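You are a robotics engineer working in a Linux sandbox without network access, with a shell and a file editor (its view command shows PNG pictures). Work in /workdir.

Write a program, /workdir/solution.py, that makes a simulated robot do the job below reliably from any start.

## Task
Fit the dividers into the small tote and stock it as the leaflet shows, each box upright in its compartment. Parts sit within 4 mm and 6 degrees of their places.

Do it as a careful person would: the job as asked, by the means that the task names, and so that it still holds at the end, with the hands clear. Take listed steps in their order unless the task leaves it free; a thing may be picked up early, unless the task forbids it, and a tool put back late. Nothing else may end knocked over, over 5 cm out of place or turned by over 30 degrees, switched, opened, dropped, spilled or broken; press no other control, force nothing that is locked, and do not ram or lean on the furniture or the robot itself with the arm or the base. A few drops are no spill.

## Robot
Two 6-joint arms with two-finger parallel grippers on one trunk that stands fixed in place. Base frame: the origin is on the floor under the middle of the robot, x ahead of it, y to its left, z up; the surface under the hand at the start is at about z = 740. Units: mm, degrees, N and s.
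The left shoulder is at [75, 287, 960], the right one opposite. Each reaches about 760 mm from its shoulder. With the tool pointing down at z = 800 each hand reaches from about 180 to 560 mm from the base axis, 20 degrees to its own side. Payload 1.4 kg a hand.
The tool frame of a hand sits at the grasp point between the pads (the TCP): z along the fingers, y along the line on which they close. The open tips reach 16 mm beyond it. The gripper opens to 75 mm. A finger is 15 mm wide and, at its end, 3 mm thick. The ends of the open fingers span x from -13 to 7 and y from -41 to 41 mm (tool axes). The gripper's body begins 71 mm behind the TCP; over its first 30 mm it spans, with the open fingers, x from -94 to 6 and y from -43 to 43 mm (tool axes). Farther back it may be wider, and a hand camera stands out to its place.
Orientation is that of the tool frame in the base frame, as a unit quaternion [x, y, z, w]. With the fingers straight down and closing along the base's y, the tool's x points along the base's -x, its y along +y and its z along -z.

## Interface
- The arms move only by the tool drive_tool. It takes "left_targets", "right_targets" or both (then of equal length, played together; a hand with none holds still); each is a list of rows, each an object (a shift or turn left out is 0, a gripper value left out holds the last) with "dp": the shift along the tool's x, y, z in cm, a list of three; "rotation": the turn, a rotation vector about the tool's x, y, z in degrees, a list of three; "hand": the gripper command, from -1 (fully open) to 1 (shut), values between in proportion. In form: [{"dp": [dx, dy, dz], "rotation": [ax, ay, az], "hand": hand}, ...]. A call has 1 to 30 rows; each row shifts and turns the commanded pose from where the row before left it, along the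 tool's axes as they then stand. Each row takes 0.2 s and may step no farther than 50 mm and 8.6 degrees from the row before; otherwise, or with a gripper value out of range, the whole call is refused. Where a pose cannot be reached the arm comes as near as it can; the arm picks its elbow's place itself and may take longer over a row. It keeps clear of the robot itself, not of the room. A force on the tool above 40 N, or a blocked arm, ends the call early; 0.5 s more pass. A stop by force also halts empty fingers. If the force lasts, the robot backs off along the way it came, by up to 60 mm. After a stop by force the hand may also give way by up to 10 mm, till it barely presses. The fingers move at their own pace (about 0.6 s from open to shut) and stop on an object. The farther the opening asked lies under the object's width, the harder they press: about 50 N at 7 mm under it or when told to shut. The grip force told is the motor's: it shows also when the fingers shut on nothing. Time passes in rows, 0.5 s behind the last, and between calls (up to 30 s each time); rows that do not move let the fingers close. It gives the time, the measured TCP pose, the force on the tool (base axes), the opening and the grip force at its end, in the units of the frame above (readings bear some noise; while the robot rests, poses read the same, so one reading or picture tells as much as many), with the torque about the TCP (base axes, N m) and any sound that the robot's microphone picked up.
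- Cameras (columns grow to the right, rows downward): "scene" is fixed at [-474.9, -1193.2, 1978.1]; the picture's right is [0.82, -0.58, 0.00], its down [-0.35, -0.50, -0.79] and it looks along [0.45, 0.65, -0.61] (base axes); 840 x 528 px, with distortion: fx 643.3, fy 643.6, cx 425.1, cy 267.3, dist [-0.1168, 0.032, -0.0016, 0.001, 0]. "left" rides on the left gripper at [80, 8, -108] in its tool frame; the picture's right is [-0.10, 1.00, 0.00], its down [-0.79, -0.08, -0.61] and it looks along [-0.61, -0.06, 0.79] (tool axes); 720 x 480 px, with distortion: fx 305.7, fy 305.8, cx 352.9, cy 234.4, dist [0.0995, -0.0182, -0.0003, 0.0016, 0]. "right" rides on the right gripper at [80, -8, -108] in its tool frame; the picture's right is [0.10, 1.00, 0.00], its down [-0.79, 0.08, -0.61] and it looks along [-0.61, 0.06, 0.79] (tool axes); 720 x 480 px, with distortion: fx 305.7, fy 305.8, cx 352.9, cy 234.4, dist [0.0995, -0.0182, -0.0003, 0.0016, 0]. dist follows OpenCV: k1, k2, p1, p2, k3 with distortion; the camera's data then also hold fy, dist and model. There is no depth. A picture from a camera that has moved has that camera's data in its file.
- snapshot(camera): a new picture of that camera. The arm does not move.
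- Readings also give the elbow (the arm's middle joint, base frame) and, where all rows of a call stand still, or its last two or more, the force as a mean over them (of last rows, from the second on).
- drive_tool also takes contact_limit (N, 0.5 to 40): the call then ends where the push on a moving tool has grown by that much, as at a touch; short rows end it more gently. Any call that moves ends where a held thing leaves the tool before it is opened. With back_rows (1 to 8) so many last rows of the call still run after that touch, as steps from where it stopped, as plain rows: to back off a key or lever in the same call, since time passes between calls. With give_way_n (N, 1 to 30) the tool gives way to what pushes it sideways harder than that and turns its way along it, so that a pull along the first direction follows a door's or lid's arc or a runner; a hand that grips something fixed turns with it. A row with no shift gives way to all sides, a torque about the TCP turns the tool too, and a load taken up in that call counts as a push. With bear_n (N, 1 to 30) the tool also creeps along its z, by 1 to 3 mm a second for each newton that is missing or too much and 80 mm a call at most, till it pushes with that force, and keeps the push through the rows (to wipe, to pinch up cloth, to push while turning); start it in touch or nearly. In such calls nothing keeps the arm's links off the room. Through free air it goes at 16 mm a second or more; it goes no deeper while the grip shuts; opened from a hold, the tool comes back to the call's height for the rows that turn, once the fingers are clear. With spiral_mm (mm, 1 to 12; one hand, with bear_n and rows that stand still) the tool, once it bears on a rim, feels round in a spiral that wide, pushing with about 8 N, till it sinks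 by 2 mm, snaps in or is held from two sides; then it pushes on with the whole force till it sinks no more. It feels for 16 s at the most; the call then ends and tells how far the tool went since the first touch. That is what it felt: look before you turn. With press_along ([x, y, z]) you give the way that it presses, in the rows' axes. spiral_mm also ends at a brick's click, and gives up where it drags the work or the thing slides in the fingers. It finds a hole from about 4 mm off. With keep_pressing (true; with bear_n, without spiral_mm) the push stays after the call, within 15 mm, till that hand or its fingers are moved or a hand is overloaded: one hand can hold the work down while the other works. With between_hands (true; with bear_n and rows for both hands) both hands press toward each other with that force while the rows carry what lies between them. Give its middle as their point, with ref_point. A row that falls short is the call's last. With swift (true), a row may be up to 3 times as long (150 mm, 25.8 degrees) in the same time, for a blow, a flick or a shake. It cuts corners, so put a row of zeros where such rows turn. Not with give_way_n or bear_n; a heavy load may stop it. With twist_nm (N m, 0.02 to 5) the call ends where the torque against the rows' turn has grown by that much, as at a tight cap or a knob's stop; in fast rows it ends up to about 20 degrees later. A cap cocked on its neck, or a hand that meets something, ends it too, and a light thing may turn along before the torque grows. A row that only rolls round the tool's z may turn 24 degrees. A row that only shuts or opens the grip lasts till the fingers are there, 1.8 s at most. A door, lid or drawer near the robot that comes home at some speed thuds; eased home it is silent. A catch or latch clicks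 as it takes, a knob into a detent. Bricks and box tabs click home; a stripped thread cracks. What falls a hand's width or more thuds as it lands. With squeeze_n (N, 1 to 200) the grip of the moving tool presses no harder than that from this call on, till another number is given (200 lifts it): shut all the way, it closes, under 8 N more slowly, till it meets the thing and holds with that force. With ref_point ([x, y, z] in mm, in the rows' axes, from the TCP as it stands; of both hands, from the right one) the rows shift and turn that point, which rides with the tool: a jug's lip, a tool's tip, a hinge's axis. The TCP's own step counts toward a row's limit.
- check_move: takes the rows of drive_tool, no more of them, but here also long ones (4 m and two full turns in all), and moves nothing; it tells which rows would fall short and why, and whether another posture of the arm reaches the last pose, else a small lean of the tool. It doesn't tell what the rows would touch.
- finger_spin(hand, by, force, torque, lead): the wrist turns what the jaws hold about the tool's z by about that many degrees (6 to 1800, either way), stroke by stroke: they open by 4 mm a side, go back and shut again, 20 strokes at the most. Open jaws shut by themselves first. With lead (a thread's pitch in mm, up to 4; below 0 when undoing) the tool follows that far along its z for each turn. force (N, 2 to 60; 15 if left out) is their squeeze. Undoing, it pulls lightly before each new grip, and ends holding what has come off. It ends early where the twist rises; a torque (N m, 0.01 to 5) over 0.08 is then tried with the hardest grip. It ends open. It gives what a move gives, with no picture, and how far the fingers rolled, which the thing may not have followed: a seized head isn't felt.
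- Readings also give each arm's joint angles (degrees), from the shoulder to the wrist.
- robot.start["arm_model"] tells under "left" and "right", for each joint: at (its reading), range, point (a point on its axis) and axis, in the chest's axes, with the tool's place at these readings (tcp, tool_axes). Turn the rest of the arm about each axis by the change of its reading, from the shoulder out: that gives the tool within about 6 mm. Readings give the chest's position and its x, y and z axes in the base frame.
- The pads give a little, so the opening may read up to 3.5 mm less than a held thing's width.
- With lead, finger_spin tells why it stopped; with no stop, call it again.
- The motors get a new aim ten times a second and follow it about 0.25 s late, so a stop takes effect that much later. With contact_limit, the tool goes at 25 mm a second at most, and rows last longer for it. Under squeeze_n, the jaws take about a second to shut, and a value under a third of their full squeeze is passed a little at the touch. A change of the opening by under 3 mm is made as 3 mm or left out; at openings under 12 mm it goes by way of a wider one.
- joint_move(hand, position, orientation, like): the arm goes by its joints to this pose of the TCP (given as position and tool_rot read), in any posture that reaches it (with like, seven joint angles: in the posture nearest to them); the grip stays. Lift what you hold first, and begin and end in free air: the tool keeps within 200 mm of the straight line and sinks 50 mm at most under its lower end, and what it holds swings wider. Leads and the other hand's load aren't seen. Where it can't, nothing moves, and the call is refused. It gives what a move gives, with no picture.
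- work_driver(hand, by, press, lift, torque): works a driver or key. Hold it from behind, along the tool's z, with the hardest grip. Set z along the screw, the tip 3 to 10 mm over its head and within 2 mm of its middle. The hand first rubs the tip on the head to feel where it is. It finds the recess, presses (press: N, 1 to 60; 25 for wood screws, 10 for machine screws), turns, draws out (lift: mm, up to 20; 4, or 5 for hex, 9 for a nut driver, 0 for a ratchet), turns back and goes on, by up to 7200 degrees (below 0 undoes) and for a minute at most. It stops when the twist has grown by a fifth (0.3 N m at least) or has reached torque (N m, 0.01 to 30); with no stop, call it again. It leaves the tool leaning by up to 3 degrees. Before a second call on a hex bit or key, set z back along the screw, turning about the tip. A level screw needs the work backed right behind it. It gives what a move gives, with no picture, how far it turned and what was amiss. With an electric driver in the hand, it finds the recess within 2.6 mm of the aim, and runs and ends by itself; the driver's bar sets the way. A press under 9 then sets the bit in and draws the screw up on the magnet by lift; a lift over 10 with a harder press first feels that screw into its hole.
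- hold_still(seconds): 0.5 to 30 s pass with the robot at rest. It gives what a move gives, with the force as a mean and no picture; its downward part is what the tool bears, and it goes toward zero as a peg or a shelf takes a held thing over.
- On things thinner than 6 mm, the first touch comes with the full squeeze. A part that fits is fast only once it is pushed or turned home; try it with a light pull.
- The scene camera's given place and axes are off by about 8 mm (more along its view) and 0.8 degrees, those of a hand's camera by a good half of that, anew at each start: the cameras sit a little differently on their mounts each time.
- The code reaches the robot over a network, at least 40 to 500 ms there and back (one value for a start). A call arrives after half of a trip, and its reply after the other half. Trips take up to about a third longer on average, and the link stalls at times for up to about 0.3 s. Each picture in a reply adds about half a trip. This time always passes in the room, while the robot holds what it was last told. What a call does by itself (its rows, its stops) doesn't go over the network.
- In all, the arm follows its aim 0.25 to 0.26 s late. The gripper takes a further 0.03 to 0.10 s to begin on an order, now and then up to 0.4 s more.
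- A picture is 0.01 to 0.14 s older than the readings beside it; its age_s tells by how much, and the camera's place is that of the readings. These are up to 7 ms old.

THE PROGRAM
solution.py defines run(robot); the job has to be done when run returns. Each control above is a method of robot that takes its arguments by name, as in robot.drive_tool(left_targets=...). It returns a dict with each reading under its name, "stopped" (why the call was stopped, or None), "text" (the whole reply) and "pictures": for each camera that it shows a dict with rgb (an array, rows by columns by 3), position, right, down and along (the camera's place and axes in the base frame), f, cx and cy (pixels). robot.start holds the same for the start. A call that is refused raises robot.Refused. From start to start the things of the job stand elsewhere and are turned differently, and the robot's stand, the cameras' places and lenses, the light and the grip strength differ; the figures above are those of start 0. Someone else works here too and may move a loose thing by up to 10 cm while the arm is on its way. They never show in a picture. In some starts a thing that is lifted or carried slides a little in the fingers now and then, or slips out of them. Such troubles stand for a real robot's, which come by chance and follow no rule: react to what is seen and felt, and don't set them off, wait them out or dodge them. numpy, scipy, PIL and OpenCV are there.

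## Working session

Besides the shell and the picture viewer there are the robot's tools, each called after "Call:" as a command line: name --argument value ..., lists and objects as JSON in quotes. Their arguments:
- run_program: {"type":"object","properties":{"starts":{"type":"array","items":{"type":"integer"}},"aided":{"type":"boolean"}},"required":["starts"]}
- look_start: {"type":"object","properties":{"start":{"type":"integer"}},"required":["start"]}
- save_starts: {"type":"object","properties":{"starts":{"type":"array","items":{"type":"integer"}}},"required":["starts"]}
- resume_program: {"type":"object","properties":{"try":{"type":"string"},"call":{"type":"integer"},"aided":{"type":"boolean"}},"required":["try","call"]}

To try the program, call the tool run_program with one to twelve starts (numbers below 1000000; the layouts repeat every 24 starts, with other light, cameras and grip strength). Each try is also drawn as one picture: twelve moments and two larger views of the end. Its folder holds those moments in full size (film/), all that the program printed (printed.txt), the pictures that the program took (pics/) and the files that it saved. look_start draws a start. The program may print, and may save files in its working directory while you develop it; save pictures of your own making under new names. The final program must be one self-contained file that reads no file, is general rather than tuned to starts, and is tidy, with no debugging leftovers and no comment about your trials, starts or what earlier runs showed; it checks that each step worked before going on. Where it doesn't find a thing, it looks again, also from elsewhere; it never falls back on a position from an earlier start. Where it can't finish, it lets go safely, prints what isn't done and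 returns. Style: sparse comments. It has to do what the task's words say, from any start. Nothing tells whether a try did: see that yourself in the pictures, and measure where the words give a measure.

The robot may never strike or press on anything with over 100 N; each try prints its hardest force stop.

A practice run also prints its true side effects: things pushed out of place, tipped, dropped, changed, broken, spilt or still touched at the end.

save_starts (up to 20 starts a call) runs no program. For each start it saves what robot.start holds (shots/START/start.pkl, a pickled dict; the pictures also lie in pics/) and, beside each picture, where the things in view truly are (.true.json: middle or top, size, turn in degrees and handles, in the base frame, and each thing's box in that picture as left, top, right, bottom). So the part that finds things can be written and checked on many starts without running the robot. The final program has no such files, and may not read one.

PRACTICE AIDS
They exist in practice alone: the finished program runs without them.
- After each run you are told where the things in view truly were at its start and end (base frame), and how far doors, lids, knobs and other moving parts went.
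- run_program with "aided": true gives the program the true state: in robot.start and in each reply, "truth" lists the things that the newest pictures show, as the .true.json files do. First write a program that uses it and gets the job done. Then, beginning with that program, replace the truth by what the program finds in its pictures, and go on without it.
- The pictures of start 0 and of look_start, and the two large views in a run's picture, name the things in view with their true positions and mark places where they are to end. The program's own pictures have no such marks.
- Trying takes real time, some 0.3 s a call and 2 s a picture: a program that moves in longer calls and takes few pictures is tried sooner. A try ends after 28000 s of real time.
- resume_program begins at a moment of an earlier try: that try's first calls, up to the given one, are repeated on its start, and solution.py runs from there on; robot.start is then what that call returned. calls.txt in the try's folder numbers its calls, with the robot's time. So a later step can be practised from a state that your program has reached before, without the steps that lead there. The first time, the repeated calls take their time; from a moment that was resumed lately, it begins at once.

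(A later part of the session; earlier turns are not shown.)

```bash
cd /workdir && cat mod/a_geom.py mod/b_kin.py mod/c_shapes.py mod/z_debug.py
```

```text
"""Fits the dividers into the small tote and stocks it as the leaflet shows.

Units are mm and degrees. Poses are 4x4 matrices; a twist is (shift, rotation vector).
One Kalman filter holds the errors of both arms and the poses of all things; each
picture of a hand camera corrects it by fitting the things' edges.
"""
import collections
import contextlib
import copy
import itertools

import cv2
import numpy as np
from scipy.spatial.transform import Rotation

RNG = np.random.default_rng(0)
X, Y, Z = np.eye(3)


# ---------------------------------------------------------------- geometry

def norm(v):
    return np.linalg.norm(v, axis=-1)


def unit(v):
    return v / (norm(v)[..., None] + 1e-12)


def skew(v):
    return np.cross(np.eye(3), np.asarray(v, float)[..., None, :])


def pose(position=(0, 0, 0), rotation=np.eye(3)):
    T = np.zeros(np.broadcast_shapes(np.shape(position)[:-1], np.shape(rotation)[:-2]) + (4, 4))
    T[..., :3, :3], T[..., :3, 3], T[..., 3, 3] = rotation, position, 1
    return T


def shift(x=0, y=0, z=0):
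    return pose(np.stack(np.broadcast_arrays(x, y, z), -1))


def turn(axis, angle):
    a, K = np.radians(angle)[..., None, None], skew(axis)
    return pose(rotation=np.eye(3) + np.sin(a) * K + (1 - np.cos(a)) * K @ K)


def from_twist(v):
    v = np.asarray(v, float)
    return pose(v[..., :3], Rotation.from_rotvec(v[..., 3:], degrees=True).as_matrix())


def to_twist(T):
    return np.concatenate([T[..., :3, 3], Rotation.from_matrix(T[..., :3, :3]).as_rotvec(degrees=True)], -1)


def inverse(T):
    R = np.swapaxes(T[..., :3, :3], -1, -2)
    return pose(-(R @ T[..., :3, 3:])[..., 0], R)


def apply(T, points):
    return points @ np.swapaxes(T[..., :3, :3], -1, -2) + T[..., None, :3, 3]


def adjoint(T):
    R = T[:3, :3]
    return np.block([[R, np.radians(skew(T[:3, 3]) @ R)], [np.zeros((3, 3)), R]])


def heading(T):
    return np.degrees(np.arctan2(T[..., 1, 0], T[..., 0, 0]))


def wrap(angle, period):
    return (angle + period / 2) % period - period / 2


def grid(*axes):
    return np.array(list(itertools.product(*axes)), float)


def spread(a, b, step):
    """Points along the line from a to b, clear of its ends."""
    a, b = np.asarray(a, float), np.asarray(b, float)
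    n = max(1, round(norm(b - a) / step))
    return a + (np.arange(n)[:, None] + 0.5) / n * (b - a)


# ---------------------------------------------------------------- the arms' build

LOW = np.array([-148, -88, 22, -88, 2, -118.0])
HIGH = np.array([173, 118, 175, 88, 178, 118.0])
TCP = shift(44, 0, 166.3)
FRICTION = np.array([0.27, 0.85, 0.62, 0.5, 0.38, 0.35])
AXES = np.array([Z, Y, Y, Y, X, Z])
MASSES = [(1.3, (0, 0, 132)), (1.0, (-30, 0, 122)), (0.45, (0, 0, 37)), (0.35, (0, 0, 0)), (0.7, (8, 0, 70))]


def joint_axes(sign):
    return AXES * np.array([sign, 1, 1, 1, sign, sign])[:, None]


def link_frames(sign, q):
    """The frames behind each joint; sign is 1 for the right arm and -1 for the left."""
    steps = [(60, -300 * sign, 960), (20, 0, 0), (0, 0, 264), (-60, 0, 245), (0, 0, 74), (0, 0, 0)]
    q = q - np.array([0, 0, 0, 0, 90, 0])
    T, frames = np.eye(4), []
    for j, axis in enumerate(joint_axes(sign)):
        T = T @ pose(steps[j]) @ turn(axis, q[..., j])
        frames.append(T)
    return np.stack(frames, -3)


def with_tool(frames):
    return np.concatenate([frames, frames[..., 5:, :, :] @ TCP], -3)


def forward(sign, q):
    return link_frames(sign, q)[..., 5, :, :] @ TCP


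def solve_joints(sign, T):
    """Joint angles for a tool pose, elbow up; NaN out of reach."""
    wrist = (T @ inverse(TCP))[..., :3, 3] - [60, -300 * sign, 960]
    swing = np.degrees(np.arctan2(wrist[..., 1], wrist[..., 0]))
    M = turn(Z, -swing) @ T
    lean = np.arctan2(M[..., 0, 2], M[..., 2, 2]) % (2 * np.pi)
    out = norm(wrist[..., :2]) - 20 - 74 * np.sin(lean)
    up = wrist[..., 2] - 74 * np.cos(lean)
    upper, fore = 264, np.hypot(60, 245)
    cos = (out ** 2 + up ** 2 - upper ** 2 - fore ** 2) / (2 * upper * fore)
    bend = np.arccos(np.where(abs(cos) < 1, cos, np.nan))
    shoulder = np.arctan2(out, up) - np.arctan2(fore * np.sin(bend), upper + fore * np.cos(bend))
    elbow = bend + np.arctan2(60, 245)
    return np.degrees(np.stack([
        sign * np.radians(swing), shoulder, elbow, lean - shoulder - elbow,
        np.pi / 2 - sign * np.arcsin(np.clip(M[..., 1, 2], -1, 1)),
        sign * np.arctan2(M[..., 1, 0], M[..., 1, 1])], -1))


def joint_margin(q):
    """Degrees to the nearest joint limit, or half the mm of reach that are left."""
    slack = 516 * (1 - np.cos(np.radians(q[..., 2] - 13.8) / 2)) - 1.3
    return np.nan_to_num(np.minimum(np.minimum(q - LOW, HIGH - q).min(-1), slack / 2), nan=-99)


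def joint_twists(sign, frames):
    """The twist of the tool for one degree of each joint, as columns."""
    axes = (frames[:, :3, :3] @ joint_axes(sign)[..., None])[..., 0]
    return np.hstack([np.radians(np.cross(frames[:, :3, 3], axes)), axes]).T


def gravity_torques(sign, q):
    frames = link_frames(sign, q)
    axes = (frames[..., :3, :3] @ joint_axes(sign)[..., None])[..., 0]
    torques = np.zeros(np.shape(q))
    for link, (mass, middle) in enumerate(MASSES, 1):
        levers = apply(frames[..., link, :, :], np.array([middle])) - frames[..., :link + 1, :3, 3]
        torques[..., :link + 1] += (np.cross(levers, -9.81e-3 * mass * Z) * axes[..., :link + 1, :]).sum(-1)
    return torques


def pointing(yaw, pitch):
    """Tool orientation: straight down, then tipped by pitch toward yaw."""
    return turn(Z, yaw) @ turn(Y, 180 - np.asarray(pitch, float))


# ---------------------------------------------------------------- shapes

TABLE = 740
WORK_AREA = np.array([[110, -780], [920, 700]])


class Shape:
    """Solids that block and hide, edge points to fit, skin points whose tint tells the kind,
    and marks without that tint, which tell top from bottom."""

    def __init__(self, size, tint, edges, skin, solids=None, marks=(), step=5):
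        self.half = np.array(size, float) / 2
        self.tint = tint
        self.solids = solids or [(np.eye(4), self.half)]
        rows = [(p, unit(b - a), n, m) for a, b, n, m in edges for p in spread(a, b, step)]
        self.edges = np.array(rows)  # point, direction and the normals of the two faces
        self.ranges = np.tile([0, 800], (len(rows), 1))  # from how far each shows clearly
        self.skin, self.marks = (np.array(points, float).reshape(-1, 2, 3) for points in (skin, marks))  # with normals
        self.top = self.skin[self.skin[:, 1, 2] > 0.1, 0]

    def squeezed(self, opening):
        shape = copy.deepcopy(self)
        shape.edges[:, 0, 1] *= max(opening + 0.3, 50.3) / (2 * self.half[1])
        return shape


CORNERS = grid((-1, 1), (-1, 1), (-1, 1))


def block_edges(size):
    half = np.array(size) / 2
    return [((s * u + t * v - w) * half, (s * u + t * v + w) * half, s * u, t * v)
            for u, v, w in ((X, Y, Z), (Y, Z, X), (Z, X, Y)) for s in (-1, 1) for t in (-1, 1)]


def outline(T, width, depth):
    ring = apply(T, np.array([[-1, -1, 0], [1, -1, 0], [1, 1, 0], [-1, 1, 0]]) * [width / 2, depth / 2, 0])
    return [(ring[k - 1], ring[k], T[:3, 2], T[:3, 2]) for k in range(4)]


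def box_shape(colour, standing):
    """A standing box goes without its bottom edges, which the stripe printed above them mimics."""
    height = BOXES[colour]
    size = np.array([52, 52, height])
    skin = [((s * w + a * u + b * v) * size / 2, s * w)
            for u, v, w in ((X, Y, Z), (Y, Z, X), (Z, X, Y)) for s in (-1, 1)
            for a, b in grid(*[np.linspace(-0.8, 0.8, 4)] * 2)]
    stripe = [(26 * n + a * np.cross(n, Z) + (8 - height / 2) * Z, n) for n in (X, Y, -X, -Y) for a in range(-20, 21, 10)]
    edges = [edge for edge in block_edges(size) if edge[1][2] > 0 or not standing]
    return Shape(size, "rose" if colour in ("pink", "red") else colour, edges, skin, marks=stripe)


def divider_shape(tint, length):
    size = (length, 3, 60)
    return Shape(size, tint, block_edges(size),
                 [(p, Z) for p in spread((-length / 2, 0, 30), (length / 2, 0, 30), 7)])


def lying_shape(tint, length, slots, slot_side):
    """A divider that shows a face."""
    def on_faces(xs, zs):
        return [((x, 1.5 * side, z), side * Y) for x, z, side in grid(xs, zs, (-1, 1))]

    size = (length, 3, 60)
    return Shape(size, tint, block_edges(size), on_faces(np.linspace(-0.46, 0.46, 12) * length, (-24, -8, 8, 24)),
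                 marks=on_faces(slots, slot_side * np.arange(6, 27, 4)))


def tote_shape():
    walls = [(shift(x=s * 101), np.array([4, 155, 35])) for s in (-1, 1)]
    walls += [(shift(y=s * 151), np.array([105, 4, 35])) for s in (-1, 1)]
    walls += [(shift(x, y, -3), np.array([7, 4, 32])) for x, y in grid((-32.8, 32.8), (-143, 143))]
    rim = [edge for inset in (0, 8.5, 15.5) for edge in outline(shift(z=34.4), 210 - inset, 310 - inset)]
    skin = [((x, y, 35), Z) for x, y in grid(np.linspace(-85, 85, 5), np.linspace(-135, 135, 7))]
    shape = Shape((210, 310, 70), "grey", rim, skin, walls)
    # From near, the groove in the rim is sharp and the rounded inner edge is not.
    inset = (shape.half - abs(shape.edges[:, 0]))[:, :2].min(1)
    shape.ranges[(inset > 2) & (inset < 6), 1] = shape.ranges[inset > 6, 0] = 210
    return shape


def leaflet_shape():
    face = shift(z=-128) @ turn(Y, -60) @ shift(x=154.5)
    prop = shift(x=190, z=-128) @ turn(Y, -120) @ shift(x=95)
    skin = [(p, face[:3, 2]) for p in apply(face, grid(np.linspace(-140, 140, 7), np.linspace(-200, 200, 9), [0]))]
    solids = [(face @ shift(z=-2), np.array([150.5, 211, 2])), (prop, np.array([95, 211, 2]))]
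    return Shape((300, 422, 256), "white", outline(face, 301, 422), skin, solids)


def fingers_shape():
    """The outline of the open fingers as the hand's camera sees it."""
    line = np.array([(-31.3, 37.5, -19), (-18.9, 37.5, 0), (-6.1, 37.5, 14.8), (5.25, 37.5, 14.8),
                     (5.25, 40.2, 14.8), (6.65, 44.2, -13.9), (7.7, 56.2, -45)])
    edges = [(a * mirror, b * mirror, X, X) for mirror in ((1, 1, 1), (1, -1, 1)) for a, b in zip(line, line[1:])]
    return Shape((1, 1, 1), None, edges, [], step=2)


DIVIDERS = ("long", "short")
BOXES = {"blue": 96, "pink": 94, "red": 92, "orange": 88, "purple": 86, "green": 84}
SHAPES = {colour: box_shape(colour, True) for colour in BOXES}
SHAPES.update({"tote": tote_shape(), "leaflet": leaflet_shape(), "fingers": fingers_shape(),
               "long": divider_shape("yellow", 292), "short": divider_shape("streak", 192)})
FALLEN = {**SHAPES, **{colour: box_shape(colour, False) for colour in BOXES},
          "long": lying_shape("yellow", 292, (-74.25, 0, 74.25), 1), "short": lying_shape("white", 192, (-32.8, 32.8), -1)}

# The leaflet's plan in the tote's frame (x away from the robot, y to its left), in its order of steps.
FLOOR = -31
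ROWS = [(65.7, ("blue", "blue", "pink", "red")),
        (0, ("orange", "purple", None, "red")),
        (-65.7, ("orange", "purple", "green", "green"))]
STEPS = [[("long", shift(x, 0, FLOOR + 30) @ turn(Z, 90)) for x in (32.8, -32.8)],
         [("short", shift(0, y, FLOOR + 30)) for y in (-74.25, 0, 74.25)]]
STEPS += [[(colour, shift(x, y, FLOOR + BOXES[colour] / 2))
           for colour, y in zip(colours, (111.4, 37.1, -37.1, -111.4)) if colour] for x, colours in ROWS]
SLOTS = [slot for step in STEPS for slot in step]


def turns_of(kind):
    return turn(Z, np.arange(0, 360, 90 if kind in BOXES else 180))


def nearest_turn(kind, T, goal):
    """The one among the like turns of a goal that lies nearest to T."""
    goals = goal @ turns_of(kind)
    return goals[np.argmax(np.trace(inverse(goals) @ T, 0, 1, 2))]


def misfit(kind, T, goal):
    return to_twist(inverse(goal) @ nearest_turn(kind, goal, T))


def finger_points(opening, side):
    """Points on the skin of one finger, in the tool frame."""
    levels = [(15, -7, 3), (8, -13, 4), (0, -19, 5), (-7, -24, 6), (-14, -29, 7), (-26, -40, 12),
              (-38, -58, 17), (-52, -94, 24), (-64, -94, 26)]
    shut = np.array([(x, side * y, z) for z, far, thick in levels
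                     for x in np.linspace(7, far, 2 + (7 - far) // 14) for y in (0, thick)])
    return shut + side * np.asarray(opening)[..., None, None] / 2 * Y




# ---------------------------------------------------------------- development only
import time as _time, pickle as _pickle, traceback as _tb, os as _os
np.set_printoptions(precision=2, suppress=True, linewidth=220)
_NAMES = {'small tote': 'tote', 'long divider': 'long', 'short divider': 'short', 'candle bulb box': 'blue', 'gauze box': 'pink', 'loose tea box': 'red', 'hand cream box': 'orange', 'ear plug box': 'purple', 'small battery box': 'green'}
_D = dict(n=0, t0=_time.time(), calls=[], job=None, truth=None, sim=0)


def note(*a):
    with open('log.txt', 'a') as f:
        print(f"[{_D['n']:3d}]", *[round(float(x), 2) if isinstance(x, (float, np.floating)) else x for x in a], file=f)


def _overlay(world, arm, view, ag):
    im = np.clip(view.rgb, 0, 255).astype(np.uint8)
    cs, _ = cv2.findContours(view.covered.astype(np.uint8), cv2.RETR_LIST, cv2.CHAIN_APPROX_NONE); cv2.drawContours(im, cs, -1, (255, 0, 255), 1)
    for t, e in world.in_sight(arm, view, world.things).items():
        T = inverse(arm.camera.pose()) @ t.pose(); uv = view.lens.pixels(apply(T, e[:, 0])); o = view.edge_offsets(T, e, 2)[0]
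        for p, k in zip(uv, o): cv2.circle(im, tuple((p * 16).round().astype(int)), 12, (0, 255, 0) if abs(k) < .9 else (255, 0, 0), -1, cv2.LINE_AA, 4)
        cv2.putText(im, f"{t.kind[:3]}{ag.get(t, -1):.2f}", tuple(uv.mean(0).astype(int)), 0, .4, (255, 255, 0))
    return im


_see = World.see


def _see_logged(self, arm, picture):
    self.notes = []
    t = _time.time()
    ag = _see(self, arm, picture)
    _D['n'] += 1
    note('  see', arm.side[0], round(_time.time() - t, 1), ' '.join(f'{k.kind[:3]}{"*" if k.parent in self.arms else ""}{v:.2f}' for k, v in ag.items()))
    for k in self.notes:
        if k[-1] is not False and k[-1] is not np.False_ and k[0] != 'shade' or k[0] == 'review': note('       ', *k)
    if _os.path.exists('log.txt'):
        cv2.imwrite(f"v{_D['n']:03d}.jpg", _overlay(self, arm, self.view, ag)[..., ::-1], [1, 88])
    return ag


World.see = _see_logged


class _Recorder:
    def __init__(self, robot):
        self.robot, self.start, self.Refused = robot, robot.start, robot.Refused

    def __getattr__(self, name):
        def call(**k):
            r = getattr(self.robot, name)(**k)
            _D['calls'].append((name, k, r))
            _D['sim'] = r.get('time', _D['sim'])
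            if r.get('stopped'): note('STOPPED', r['stopped'])
            snd = [l for l in r.get('text', '').split('\n') if 'sound' in l.lower() or 'hear' in l.lower()]
            if snd: note('SOUND', snd)
            return r
        return call


_run = run
_init = Job.__init__


def _init2(self, robot):
    _D['job'] = self
    _init(self, robot)


Job.__init__ = _init2


def _report():
    if not _D["job"].world.of_kind("tote"): return
    job = _D['job']
    truth = {}
    for name, k, r in _D['calls']:
        if name == 'snapshot' and r.get('truth'):
            _D['truth'] = r['truth']
    for t in job.world.things:
        if t.parent is job.world.tote: note('FINAL', t.kind, to_twist(t.local()))
    note('FINAL tote', to_twist(job.world.tote.pose()))


def run(robot):
    cv2.setNumThreads(1)
    try:
        _run(_Recorder(robot))
        _report()
    except Exception:
        note(_tb.format_exc())
        print(_tb.format_exc()[-500:])
    finally:
        print('pictures', _D['n'], 'calls', len(_D['calls']), 'sim', _D['sim'], 'real', round(_time.time() - _D['t0']))
        _pickle.dump(dict(start=robot.start, calls=_D['calls']), open('log.pkl', 'wb'))
```

```bash
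cd /workdir && cat mod/d_view.py mod/e_model.py
```

```text
# ---------------------------------------------------------------- pictures

TABLE_TINT = np.array([128, 108, 90], np.float32)
TINTS = {"blue": (130, 155, 0.15), "purple": (50, 95, 0.13), "rose": (-14, 22, 0.2), "orange": (-66, -40, 0.42),
         "yellow": (-102, -68, 0.16), "green": (-152, -108, 0.15)}


class Lens:
    def __init__(self, picture):
        self.focal = np.array([picture["f"], picture.get("fy", picture["f"])])
        self.centre = np.array([picture["cx"] - 0.25, picture["cy"] - 0.4])
        self.dist = np.array(picture.get("dist", np.zeros(5)), float)
        self.size = np.array(picture["rgb"].shape[1::-1])

    def pixels(self, points):
        z = np.maximum(points[..., 2], 1.0)
        x, y = points[..., 0] / z, points[..., 1] / z
        r = np.minimum(x * x + y * y, 2.4)
        k1, k2, p1, p2 = self.dist[:4]
        gain = 1 + k1 * r + k2 * r * r + 2 * p1 * y + 2 * p2 * x
        return np.stack([x * gain + p2 * r, y * gain + p1 * r], -1) * self.focal + self.centre

    def rays(self, pixels):
        K = np.array([[self.focal[0], 0, self.centre[0]], [0, self.focal[1], self.centre[1]], [0, 0, 1]])
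        flat = cv2.undistortPoints(pixels.astype(float)[:, None], K, self.dist)[:, 0]
        return np.column_stack([flat, np.ones(len(flat))])

    def cover(self, parts, grow, rim=0):
        """The part of the picture that these convex point sets take up, and a rim around the picture."""
        mask = np.zeros(self.size[::-1], np.uint8)
        mask[[0, -1]] = mask[:, [0, -1]] = rim > 0
        for part in parts:
            part = part[part[:, 2] > 0.2 * norm(part)]
            if len(part) > 2:
                cv2.fillConvexPoly(mask, cv2.convexHull(self.pixels(part).round().astype(np.int32)), 1)
        return cv2.dilate(mask, np.ones((2 * grow + 1,) * 2, np.uint8)) > 0

    def locate(self, points, covered, uv=None):
        """Whole pixels (rows, columns) of points in the camera's frame, and which of them are in clear view."""
        uv = self.pixels(points) if uv is None else uv
        inside = (points[..., 2] > 20) & ((uv > 3) & (uv < self.size - 4)).all(-1)
        u, v = np.moveaxis(np.where(inside[..., None], uv + 0.5, 0).astype(int), -1, 0)
        return (v, u), inside & ~covered[v, u]


def hidden(eye, points, solids):
    """Which points lie behind one of the solids."""
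    behind = np.zeros(np.broadcast_shapes(np.shape(eye)[:-1] + (1,), points.shape[:-1]), bool)
    for T, half in solids:
        back = inverse(T)
        start = apply(back, eye[..., None, :])
        way = apply(back, points) - start + 1e-9
        a, b = (0.4 - half - start) / way, (half - 0.4 - start) / way
        enter, leave = np.minimum(a, b).max(-1), np.maximum(a, b).min(-1)
        behind |= (enter < leave) & (enter < 1) & (leave > 0)
    return behind


class View:
    """One picture, white-balanced on the table top, with its edges and tints."""

    def __init__(self, rgb, lens, covered, table_tint):
        self.lens, self.covered = lens, covered
        self.rgb = (rgb + 1.0).astype(np.float32) * (TABLE_TINT / table_tint).astype(np.float32)
        soft = cv2.GaussianBlur(self.rgb, (0, 0), 1.0)
        self.redness, blueness = np.log(soft[..., 0] / soft[..., 1]), np.log(soft[..., 2] / soft[..., 1])
        hue, chroma = np.degrees(np.arctan2(blueness, self.redness)), np.hypot(self.redness, blueness)
        self.tints = {name: (hue > a) & (hue < b) & (chroma > least) for name, (a, b, least) in TINTS.items()}
        light = self.rgb.min(2)
        ridge = cv2.morphologyEx(light, cv2.MORPH_TOPHAT, np.ones((13, 13), np.uint8))
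        streak = (ridge > 22) & (light > 125) & (chroma < 0.13)
        self.tints.update(grey=(chroma < 0.11) & (light > 55), white=(chroma < 0.16) & (light > 105),
                          streak=cv2.dilate(streak.astype(np.uint8), np.ones((3, 3), np.uint8)) > 0)
        dx, dy = (cv2.Sobel(soft, -1, *order) for order in ((1, 0), (0, 1)))
        edges = cv2.Canny(dx.astype(np.int16), dy.astype(np.int16), 20, 40, L2gradient=True) > 0
        across = np.degrees(np.arctan2(2 * (dx * dy).sum(2), (dx * dx - dy * dy).sum(2))) / 2
        self.distance = np.array([
            cv2.distanceTransform((~edges | (abs(wrap(across - k * 22.5, 180)) > 18)).astype(np.uint8), cv2.DIST_L2, 3)
            for k in range(8)])

    def edge_score(self, poses, edges, tolerance):
        """How well the edge points lie on like edges of the picture, for each pose in the camera's frame."""
        points, eye = edges[:, 0], inverse(poses)[:, :3, 3]
        facing = np.any([eye @ n.T > (points * n).sum(1) for n in (edges[:, 2], edges[:, 3])], 0)
        seen = apply(poses, points)
        uv = self.lens.pixels(seen)
        (v, u), clear = self.lens.locate(seen, self.covered, uv)
        along = self.lens.pixels(apply(poses, points + edges[:, 1])) - uv
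        sector = np.round(np.arctan2(along[..., 0], -along[..., 1]) * 8 / np.pi).astype(int) % 8
        return ((0.6 - np.minimum(self.distance[sector, v, u] / tolerance, 1)) * (clear & facing)).sum(-1)

    def sample(self, poses, skin):
        """For each pose: the pixels of the skin points, and how large they loom (0 out of sight)."""
        sight = inverse(poses)[..., None, :3, 3] - skin[:, 0]
        depth = (sight * skin[:, 1]).sum(-1)
        at, clear = self.lens.locate(apply(poses, skin[:, 0]), self.covered)
        return at, (clear & (depth > 10)) * depth / norm(sight) ** 3

    def edge_offsets(self, T, edges, reach):
        """Pixels from each edge point to the picture's edge beside it, and their rates by the twist of T."""
        points, directions = edges[:, 0], edges[:, 1]
        seen = apply(T, points)
        uv = self.lens.pixels(seen)
        rates = np.stack([self.lens.pixels(seen + 0.01 * axis) - uv for axis in T[:3, :3].T], -1) / 0.01
        along = (rates @ directions[..., None])[..., 0]
        along /= norm(along)[:, None] + 1e-9
        across = along[:, ::-1] * [1, -1]
        steps = np.arange(-reach - 1, reach + 1.01, 0.5)
        profile = 0
        for k in (-1.5, 0, 1.5):
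            xy = (uv[:, None] + steps[:, None] * across[:, None] + k * along[:, None]).astype(np.float32)
            profile += cv2.remap(self.rgb, xy, None, cv2.INTER_CUBIC, borderMode=cv2.BORDER_REPLICATE) / 3
        slope = norm(profile[:, 2:] - profile[:, :-2])
        before, here, after = slope[:, :-2], slope[:, 1:-1], slope[:, 2:]
        peak = (here > before) & (here >= after) & (here > 7)
        offsets = np.where(peak, steps[2:-2] + 0.25 * (before - after) / np.minimum(before - 2 * here + after, -1e-6), 99)
        best = np.argmax(peak * np.sqrt(here) / (1 + (3 * offsets / reach) ** 2), 1)
        rates = (across[:, None] @ rates)[:, 0]
        return offsets[np.arange(len(best)), best], np.hstack([rates, np.radians(np.cross(points, rates))])


def climb(score, guesses, sigma, tolerance, count, rounds=5):
    """Narrows a crowd of guesses down to the best, with an ever tighter tolerance in pixels."""
    for _ in range(rounds):
        best = guesses[np.argsort(-score(guesses, max(tolerance, 3)))[:count // 25]]
        guesses = best[RNG.integers(len(best), size=count)] + RNG.normal(size=(count, len(sigma))) * sigma
        guesses[:len(best)] = best
        sigma, tolerance = sigma * 0.05 ** (1 / rounds), tolerance * 0.17 ** (1 / rounds)
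    return guesses[np.argmax(score(guesses, 3))]


# ---------------------------------------------------------------- what is known of the arms and the things

ON_TABLE = np.array([1, 1, 0, 0, 0, 1])
DRIFT = 0.15
PLAY = np.array([0.12, 0.04, 0.04, 0.05, 0.05, 0.05])


class Filter:
    """A Kalman filter over slots of six numbers each."""

    def __init__(self, slots):
        self.x, self.P = np.zeros(6 * slots), np.zeros((6 * slots, 6 * slots))
        self.unused = [slice(6 * k, 6 * k + 6) for k in range(slots)]

    def take(self, sigma):
        slot = self.unused.pop()
        self.reset(slot, sigma)
        return slot

    def copy(self):
        return self.x.copy(), self.P.copy()

    def restore(self, copy):
        self.x[:], self.P[:] = copy

    def scale(self, slot, factor):
        self.x[slot] *= factor
        self.P[slot] *= factor
        self.P[:, slot] *= factor

    def loosen(self, slot, sigma):
        self.P[slot, slot] += np.diag(np.ones(6) * np.square(sigma))

    def reset(self, slot, sigma):
        self.scale(slot, 0)
        self.loosen(slot, sigma)


class Body:
    """A frame of uncertain pose, on the table or riding on a parent."""

    def __init__(self, state, parent, anchor, sigma):
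        self.state, self.parent, self.anchor, self.slot = state, parent, anchor, state.take(sigma)

    def local(self):
        return self.anchor @ from_twist(self.state.x[self.slot])

    def pose(self):
        return self.parent.pose() @ self.local() if self.parent else self.local()

    def jacobian(self):
        J = self.parent.jacobian() if self.parent else np.zeros((6, len(self.state.x)))
        J[:, self.slot] += adjoint(self.pose())
        return J

    def attach(self, parent, anchor, sigma):
        self.parent, self.anchor = parent, anchor
        self.state.reset(self.slot, sigma)

    def loosen(self, sigma):
        self.state.loosen(self.slot, sigma)


class Thing(Body):
    IN_SLOTS = (0.7, 0.5, 1.5, 0.6, 0.4, 0.15)

    def __init__(self, state, kind, parent, anchor, sigma, fallen=False):
        super().__init__(state, parent, anchor, sigma)
        self.kind, self.name = kind, kind + (" box" if kind in BOXES else " divider")
        self.fallen, self.shape = fallen, (FALLEN if fallen else SHAPES)[kind]
        self.misses, self.top_proof = 0, np.inf

    @property
    def held(self):
        return isinstance(self.parent, Limb)

    @property
    def rides(self):
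        return isinstance(self.parent, Thing)

    @property
    def seated(self):
        return self.kind in DIVIDERS and self.rides

    def leeway(self, slide, spin, other=0.0):
        """Sigmas for sliding and spinning on the pads or the table, and for all other ways."""
        across = np.arange(3) == (np.argmax(abs(self.anchor[1, :3])) if self.held else 2)
        free = np.concatenate([~across, across]) | (self.fallen and not self.held)
        return np.where(free, np.repeat([slide, spin], 3), other)

    def freedom(self):
        """How far it may have shifted unseen, the likeliest case first."""
        if self.held:
            return [self.leeway(4, 5, 0.3), self.leeway(10, 20, 1)]
        if self.seated:
            return [self.IN_SLOTS]
        if self.kind == "tote":
            return [self.leeway(5, 3), self.leeway(45, 10)]
        if self.kind in DIVIDERS and not self.fallen:
            return [(20, 5, 0, 0, 0, 4), self.leeway(13, 8)]
        return [self.leeway(5, 4), self.leeway(13, 8)][:1 if self.parent else 2]

    def corners(self):
        return apply(self.pose(), self.shape.half * CORNERS)

    def solids(self, T=None):
        T = self.pose() if T is None else T
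        return [(T @ local, half) for local, half in self.shape.solids]


def ball_row(link, a, b, radius):
    count = 1 + int(np.ceil(norm(np.subtract(b, a)) / radius))
    return [(link, *p, radius) for p in np.linspace(a, b, count)]


class Limb:
    """An arm's true pose as a function of its joint readings, and its camera."""

    def __init__(self, state, side, start):
        self.state, self.side, self.sign = state, side, 1 if side == "right" else -1
        self.offsets, self.drift, self.flex = (state.take(s) for s in ((1.5, 2, 2, 3, 3, 3), DRIFT, 0.3))
        self.stand = Body(state, None, shift(60, -300 * self.sign, 960), (6, 6, 5, 0.8, 1.2, 1.2))
        self.q = self.joints_read(start)
        self.opening = start[side + "_opening"]
        picture = start["pictures"][side]
        self.lens = Lens(picture)
        self.camera = Body(state, self, inverse(forward(self.sign, self.q)) @ self.camera_read(picture),
                           (6, 6, 8, 0.7, 0.7, 0.7))
        self.fingers, self.finger_fits = Thing(state, "fingers", self, np.eye(4), (0.4, 0.3, 0.4, 0.2, 0.2, 0.2)), 0
        self.table_tints = []
        self.held = None
        lens_y = -8 * self.sign
        rows = ball_row(1, (0, 0, 0), (0, 0, 264), 48) + ball_row(2, (-30, 0, 30), (-60, 0, 245), 44)
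        rows += ball_row(3, (0, 0, 20), (0, 0, 74), 36) + ball_row(3, (-70, 0, 74), (0, 0, 74), 36)
        rows += ball_row(6, (-44, 0, -160), (-44, 0, -100), 32)
        for x in (-80, -55, -30, -6):
            rows += ball_row(6, (x, -34, -79), (x, 34, -79), 17)
        rows += ball_row(6, (0, lens_y, -122), (66, lens_y, -122), 8) + [(6, 88, lens_y, -121, 21)]
        self.links, self.balls = np.array(rows)[:, 0].astype(int), np.array(rows)[:, 1:]

    def joints_read(self, reply):
        """The joint readings, refined by the finer reading of the tool's pose."""
        q = np.delete(reply[self.side + "_joint angles"], 2)
        tool = pose(reply[self.side + "_position"], Rotation.from_quat(reply[self.side + "_tool_rot"]).as_matrix())
        T = forward(self.sign, q)
        J = adjoint(inverse(T)) @ joint_twists(self.sign, link_frames(self.sign, q))
        weights = np.repeat([0.1, 0.06], 3) ** -2.0
        return q + np.linalg.solve(J.T * weights @ J + np.eye(6) / 0.05 ** 2,
                                   J.T * weights @ to_twist(inverse(T) @ tool))

    @staticmethod
    def camera_read(picture):
        axes = np.column_stack([picture["right"], picture["down"], picture["along"]])
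        return pose(picture["position"], Rotation.from_matrix(axes).as_matrix())

    def moved_to(self, q):
        change = abs(q - self.q)
        kept = np.exp(-norm(change) / 40)
        self.state.scale(self.drift, kept)
        self.state.loosen(self.drift, np.hypot(DRIFT * np.sqrt(1 - kept ** 2), PLAY * np.minimum(change / 0.3, 1)))
        self.q = q

    def doubt(self, degrees):
        self.state.loosen(self.drift, degrees)
        self.state.loosen(self.offsets, degrees / 2)

    def errors(self, q):
        x = self.state.x
        return x[self.offsets] + x[self.drift] + x[self.flex] * gravity_torques(self.sign, q)

    def footing(self):
        return self.stand.pose() @ inverse(self.stand.anchor)

    def frames(self, q):
        """The true frames of the links and, last, of the tool."""
        return with_tool(self.footing() @ link_frames(self.sign, q + self.errors(q)))

    def pose(self, q=None):
        return self.frames(self.q if q is None else q)[..., 6, :, :]

    def jacobian(self):
        J = self.stand.jacobian()
        J[:, self.offsets] = J[:, self.drift] = joint_twists(self.sign, self.frames(self.q)[:6])
        J[:, self.flex] = J[:, self.offsets] * gravity_torques(self.sign, self.q)
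        return J

    def joints_for(self, T):
        """The readings at which the tool truly has this pose; NaN out of reach."""
        true = solve_joints(self.sign, inverse(self.footing()) @ T)
        return true - self.errors(true - self.state.x[self.offsets])

    def ball_centres(self, frames):
        return apply(frames[..., self.links, :, :], self.balls[:, None, :3])[..., 0, :]

    def outline(self, camera):
        """Convex point sets that make up the arm, for masking it in a picture of that camera."""
        frames = inverse(camera.pose()) @ self.frames(self.q)
        parts = [apply(frames[6], finger_points(self.opening, side)) for side in (-1, 1)]
        parts.append(apply(frames[6], grid(np.linspace(-94, 10, 4), np.linspace(-48, 48, 5), (-64, -90))))
        shell = grid(*[(-1, 0, 1)] * 3)
        shell /= np.maximum(norm(shell), 1)[:, None]
        return parts + [centre + radius * shell
                        for link, centre, radius in zip(self.links, self.ball_centres(frames), self.balls[:, 3])
                        if camera is not self.camera or link < 3]
```

```bash
cd /workdir && sed -n 1,290p mod/f_world.py
```

```text
# ---------------------------------------------------------------- seeing

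COUNTS = {"tote": 1, "leaflet": 1, "long": 2, "short": 3,
          "blue": 2, "pink": 1, "red": 2, "orange": 2, "purple": 2, "green": 2}


def moved_edges(T, edges):
    return np.concatenate([apply(T, edges[:, :1]), edges[:, 1:] @ T[:3, :3].T], 1)


def thinned(rows, count):
    return rows[np.linspace(0, len(rows) - 1, min(count, len(rows))).astype(int)]


def gap(points, solids, most=100):
    """The distance from each point to the nearest of the solids, up to most."""
    flat = points.reshape(-1, 3)
    nearest, low, high = np.full(len(flat), float(most)), flat.min(0), flat.max(0)
    for T, half in solids:
        middle, extent = T[:3, 3], abs(T[:3, :3]) @ half + most
        if (low < middle + extent).all() and (high > middle - extent).all():
            near = np.flatnonzero(flat[:, 2] < middle[2] + extent[2])
            beyond = abs((flat[near] - middle) @ T[:3, :3]) - half
            nearest[near] = np.minimum(nearest[near], norm(np.maximum(beyond, 0)) + np.minimum(beyond.max(-1), 0))
    return nearest.reshape(points.shape[:-1])


class World:
    def __init__(self, state, arms):
        self.state, self.arms, self.things = state, arms, []
        self.notes = []
        self.leads, self.stands, self.surveyed = [], {}, False
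        self.album, self.ignorance, self.calibrated = [], state.copy(), False

    @property
    def tote(self):
        return self.of_kind("tote")[0]

    def over_tote(self, points):
        return np.any([(abs(apply(inverse(tote.pose()), np.atleast_2d(points))[:, :2]) < tote.shape.half[:2]).all(1)
                       for tote in self.of_kind("tote")], 0)

    def missing(self):
        return [kind for kind, count in COUNTS.items() if len(self.of_kind(kind)) < count]

    def of_kind(self, kind):
        return [thing for thing in self.things if thing.kind == kind]

    def forget(self, thing):
        self.things.remove(thing)
        self.state.reset(thing.slot, 0)
        self.state.unused.append(thing.slot)

    def lose(self, thing):
        """Forgets a thing, but keeps its last place as a lead for the search."""
        if thing in self.things:
            self.leads.append((thing.kind, thing.pose()))
            self.forget(thing)

    def take_up(self, arm, thing, seen):
        """Notes a thing, last seen so in the tool's frame, as gripped. The pads centre it and square it up,
        unless they have caught a box by its corners."""
        seen = max(seen @ turns_of(thing.kind), key=lambda T: T[1, 1])
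        normal = max([*seen[:3, :3].T, *-seen[:3, :3].T], key=lambda axis: axis[1])
        squaring = Rotation.align_vectors(Y, normal)[0].as_rotvec(degrees=True)
        askew = max(45 - np.degrees(np.arccos(min(arm.opening / 73.5, 1))), 0) * (thing.kind in BOXES)
        seen = from_twist([0, 0, 0, *unit(squaring) * max(norm(squaring) - askew, 0)]) @ seen
        thing.attach(arm, pose(seen[:3, 3] * [1, 0, 1], seen[:3, :3]), askew / 3)
        thing.loosen(thing.leeway(1.2, 1, 0.55))
        for limb in self.arms:
            limb.held = thing if limb is arm else None
        if thing.kind in BOXES and not askew:
            thing.shape = thing.shape.squeezed(arm.opening)

    def set_free(self, arm, T):
        """Notes the load as let go at T. A divider that close to its place is guided by its slots."""
        thing, arm.held = arm.held, None
        thing.fallen = bool(T[2, 2] < 0.9)
        thing.shape = (FALLEN if thing.fallen else SHAPES)[thing.kind]
        if not self.over_tote(T[:3, 3]):
            thing.attach(None, T, 0)
            thing.loosen(thing.leeway(1.5, 1.5))
            return
        local = inverse(self.tote.pose()) @ T
        if thing.kind in BOXES:
            thing.attach(self.tote, local, (1.5, 1.5, 0.3, 0.2, 0.2, 1.5))
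        else:
            homes = [nearest_turn(kind, local, home) for kind, home in SLOTS
                     if kind == thing.kind and norm((home - local)[:3, 3]) < 5]
            thing.attach(self.tote, [*homes, local][0], thing.IN_SLOTS)

    def solids(self, but=()):
        return [solid for thing in self.things if thing not in but for solid in thing.solids()]

    def see(self, arm, picture):
        """Corrects the arm and the things by one picture, and returns the things that it confirms."""
        arm.moved_to(solve_joints(arm.sign, arm.camera_read(picture) @ inverse(arm.camera.anchor)))
        view = self.develop(arm, picture)
        if not self.calibrated:
            self.album.append((arm, view, [limb.q for limb in self.arms]))
        return self.interpret(arm, view)

    def interpret(self, arm, view):
        if arm.finger_fits < 3 and arm.opening > 74:
            view.covered = np.zeros_like(view.covered)
            arm.finger_fits += self.track(arm, view, [arm.fingers], 0.75).get(arm.fingers, 0) > 0.75
            view.covered = self.covered(arm)
        self.view = view
        for thing in self.things:
            if not thing.held and not thing.seated:
                thing.loosen(thing.leeway(0.08, 3 / thing.shape.half.max()))
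        shares = self.locate(arm, view)
        if shares is None:
            return {}
        for thing in sorted({*shares, *self.of_kind("tote")}, key=lambda thing: (thing.kind != "tote", self.things.index(thing))):
            if not thing.rides or shares.get(self.tote, 1) > 0.5:
                shares.update(self.review(arm, view, thing))
        self.discover(arm, view, shares)
        for kind in self.missing() * self.surveyed:
            self.seek(arm, view, kind, shares)
        for thing, share in shares.items():
            if share > 0.6:
                thing.misses = 0
                self.tell_top(arm, view, thing)
            elif share < 0.35 and self.absent(arm, view, thing) and (not thing.rides or shares.get(self.tote, 0) > 0.6):
                thing.misses += 1
                if thing.misses > 1:
                    self.notes.append(("forget", thing.kind, thing.pose()[:3, 3].round(), share))
                    self.lose(thing)
        return {thing: share for thing, share in shares.items() if thing in self.things}

    def leaf_through(self, order):
        """Goes through the first pictures once more, and rates how well they are explained."""
        rating = 0
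        for arm in self.arms:
            arm.finger_fits = 0
        for arm, view, joints in (self.album[k] for k in order):
            for limb, q in zip(self.arms, joints):
                limb.moved_to(q)
            for thing in self.interpret(arm, view):
                share, _, count = self.agreement(arm, view, thing)
                rating += (share - 0.65) * min(count, 100)
        return rating

    def calibrate(self):
        """One early mismatch can mislead the filter for good, so it starts over a few times and keeps the best."""
        joints, results = [arm.q for arm in self.arms], []
        for attempt in range(4):
            if attempt:
                for thing in list(self.things):
                    self.forget(thing)
                self.state.restore(self.ignorance)
                self.leaf_through(RNG.permutation(len(self.album)))
            self.state.P[:] = self.ignorance[1] * 0.3 ** 2
            for arm in self.arms:
                arm.fingers.loosen(0.2)
            for thing in self.things:
                thing.loosen(thing.leeway(4, 2, 0.07))
            rating = self.leaf_through(RNG.permutation(len(self.album)))
            for arm, q in zip(self.arms, joints):
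                arm.moved_to(q)
            results.append((rating, self.state.copy(), list(self.state.unused), list(self.things)))
            self.ratings = [round(result[0]) for result in results]
            self.each = getattr(self, "each", []) + [[(t.kind, t.pose()) for t in self.things]]
        _, state, self.state.unused, self.things = max(results, key=lambda result: result[0])
        self.state.restore(state)
        self.album, self.calibrated = [], True
        note("CALIBRATED", self.ratings)

    def locate(self, arm, view):
        """Tracks all things; where most of them disagree, again with ever less trust in the arm."""
        before = self.state.copy()
        for slack in (0, 0, 0.4, 1.2):
            arm.doubt(slack)
            for thing in self.things * (not self.surveyed):
                thing.loosen(thing.leeway(4 * slack, 2 * slack))
            shares = self.track(arm, view, self.things)
            groups = collections.defaultdict(list)
            for thing in shares:
                if not thing.held:
                    groups[thing.parent or (thing.kind if thing.kind in DIVIDERS else thing)].append(thing)
            fits = [self.agreement(arm, view, *group) for group in groups.values()]
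            votes = [share > 0.65 for share, _, count in fits if count >= 25]
            if slack:
                self.notes.append(("locate", slack, votes))
            if sum(votes) >= max(len(votes) / 2, 2) or not slack and len(votes) <= 1 + sum(votes):
                return shares
            self.state.restore(before)
        return self.track(arm, view, self.things) if self.uncertainty(arm) < 4 else None

    def absent(self, arm, view, thing):
        """Whether a thing that ought to be in plain view is not there."""
        if thing.held or thing.seated or thing.kind in ("tote", "leaflet") or thing not in self.things:
            return False
        shown, tinted = self.tinted(arm, view, thing, thing.shape.skin)
        return shown.sum() >= 14 and tinted[shown].mean() < 0.25 and self.agreement(arm, view, thing)[2] >= 25

    def tell_top(self, arm, view, thing):
        """Weighs the marks of a thing that may have tumbled, and turns its frame over if they lie at the other end."""
        if thing.top_proof < 40 and thing in self.things:
            (shown, here), (shown_too, there) = (self.tinted(arm, view, thing, thing.shape.marks * mirror)
                                                 for mirror in (1, (1, 1, -1)))
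            thing.top_proof += sum(there & shown & shown_too) - sum(here & shown & shown_too)
            self.notes.append(("top", thing.kind, thing.top_proof, sum(shown & shown_too)))
            if thing.top_proof <= -5:
                thing.top_proof, thing.fallen = -thing.top_proof, True
                thing.attach(thing.parent, thing.local() @ turn(X, 180), thing.leeway(1.5, 1.5, 0.5))

    def uncertainty(self, arm):
        """By how many mm the camera may miss the best known thing."""
        rates = [self.relative(arm, thing)[1][:3] for thing in self.things if not thing.parent]
        return min([np.sqrt(np.trace(J @ self.state.P @ J.T)) for J in rates], default=99)

    def agreement(self, arm, view, *things):
        """The share of these things' edge points that agree with the picture, in all and for the worst direction,
        and how many of the points the picture tells apart."""
        sights = self.in_sight(arm, view, things)
        if not sights:
            return 0, 0, 0
        lead = things[0].pose()
        T = inverse(arm.camera.pose()) @ lead
        edges = np.concatenate([moved_edges(inverse(lead) @ thing.pose(), rows) for thing, rows in sights.items()])
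        agree, axis = abs(view.edge_offsets(T, edges, 2)[0]) < 0.9, abs(edges[:, 1]).argmax(1)
        return (agree.mean(), min([agree[axis == k].mean() for k in range(3) if sum(axis == k) >= 8], default=1),
                len(np.unique(view.lens.pixels(apply(T, edges[:, 0])) // 2.5, axis=0)))

    def review(self, arm, view, thing):
        """Fits a thing afresh, with all that rides on it, if it seems to have shifted; returns their agreements."""
        family = [thing, *(child for child in self.things if child.parent is thing)]
        share, worst, count = self.agreement(arm, view, *family)
        before, anchor, corners = self.state.copy(), thing.anchor, thing.corners()
        for sigma in thing.freedom() * (count >= 25 and not (share > 0.65 and worst > 0.35)):
            thing.attach(thing.parent, anchor if thing.seated else thing.local(), sigma)
            if thing.held and thing.parent is not arm:
                thing.parent.doubt(0.4)
            self.track(arm, view, family, 0.7)
            new_share, new_worst, new_count = self.agreement(arm, view, *family)
            better = (new_share > 0.72 and new_worst > 0.55 and new_share + new_worst > share + worst + 0.3
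                      and new_count > 0.7 * count and (abs(self.state.x[thing.slot]) < 3.3 * np.add(sigma, 0.1)).all())
            sure = better and (norm(thing.corners() - corners).max() < 4 or self.plain(arm, view, thing, 0.5))
            self.notes.append(("review", thing.kind, round(share, 2), round(worst, 2), count, round(new_share, 2), round(new_worst, 2), self.state.x[thing.slot].round(1), better, sure))
            if sure:
                break
            thing.anchor = anchor
            self.state.restore(before)
        shares = {member: self.agreement(arm, view, *(family if member is thing else [member])) for member in family}
        return {member: share for member, (share, _, count) in shares.items() if count}

    def covered(self, arm):
        return arm.lens.cover([part for limb in self.arms for part in limb.outline(arm.camera)], 5)

    def develop(self, arm, picture):
        covered = self.covered(arm)
        spots = apply(inverse(arm.camera.pose()), grid(range(200, 620, 6), range(-560, 560, 6), [TABLE]))
        at, clear = arm.lens.locate(spots, covered)
        colours = picture["rgb"][at][clear] + 1.0
        red, blue = np.log(colours[:, ::2] / colours[:, 1:2]).T
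        colours = colours[(red > 0.04) & (red < 0.42) & (blue < -0.08) & (blue > -0.4) & (red - blue > 0.2)]
        if len(colours) > 300:
            arm.table_tints.append(np.median(colours, 0))
        return View(picture["rgb"], arm.lens, covered, np.median(arm.table_tints or [TABLE_TINT], 0))

    def in_sight(self, arm, view, things):
        """The edge points of each thing that nothing hides."""
        camera, solids, sights = arm.camera.pose(), self.solids(), {}
        for thing in things:
            points = apply(thing.pose(), thing.shape.edges[:, 0])
            seen = apply(inverse(camera), points)
            nearest, farthest = thing.shape.ranges.T
            clear = view.lens.locate(seen, view.covered)[1] & (norm(seen) > nearest) & (norm(seen) < farthest)
            if clear.any():
                clear[clear] = ~hidden(camera[:3, 3], points[clear], solids)
            if clear.sum() >= 12:
                sights[thing] = thing.shape.edges[clear]
        return sights

    @staticmethod
    def relative(arm, thing):
        """A thing's pose in the camera's frame, and the rates of its twist by the state."""
        T = thing.pose()
        return inverse(arm.camera.pose()) @ T, adjoint(inverse(T)) @ (thing.jacobian() - arm.camera.jacobian())

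    def align(self, arm, view, sights):
        """Searches coarsely wherever the state is too uncertain for the fine fit to catch."""
        P = self.state.P.copy()
        relations = {thing: self.relative(arm, thing) for thing in sights}
        rates = {thing: view.edge_offsets(T, thinned(sights[thing], 20), 2)[1] @ J for thing, (T, J) in relations.items()}

        def blur(thing):
            return np.sqrt(np.mean(np.sum(rates[thing] @ P * rates[thing], 1)).clip(0))
```

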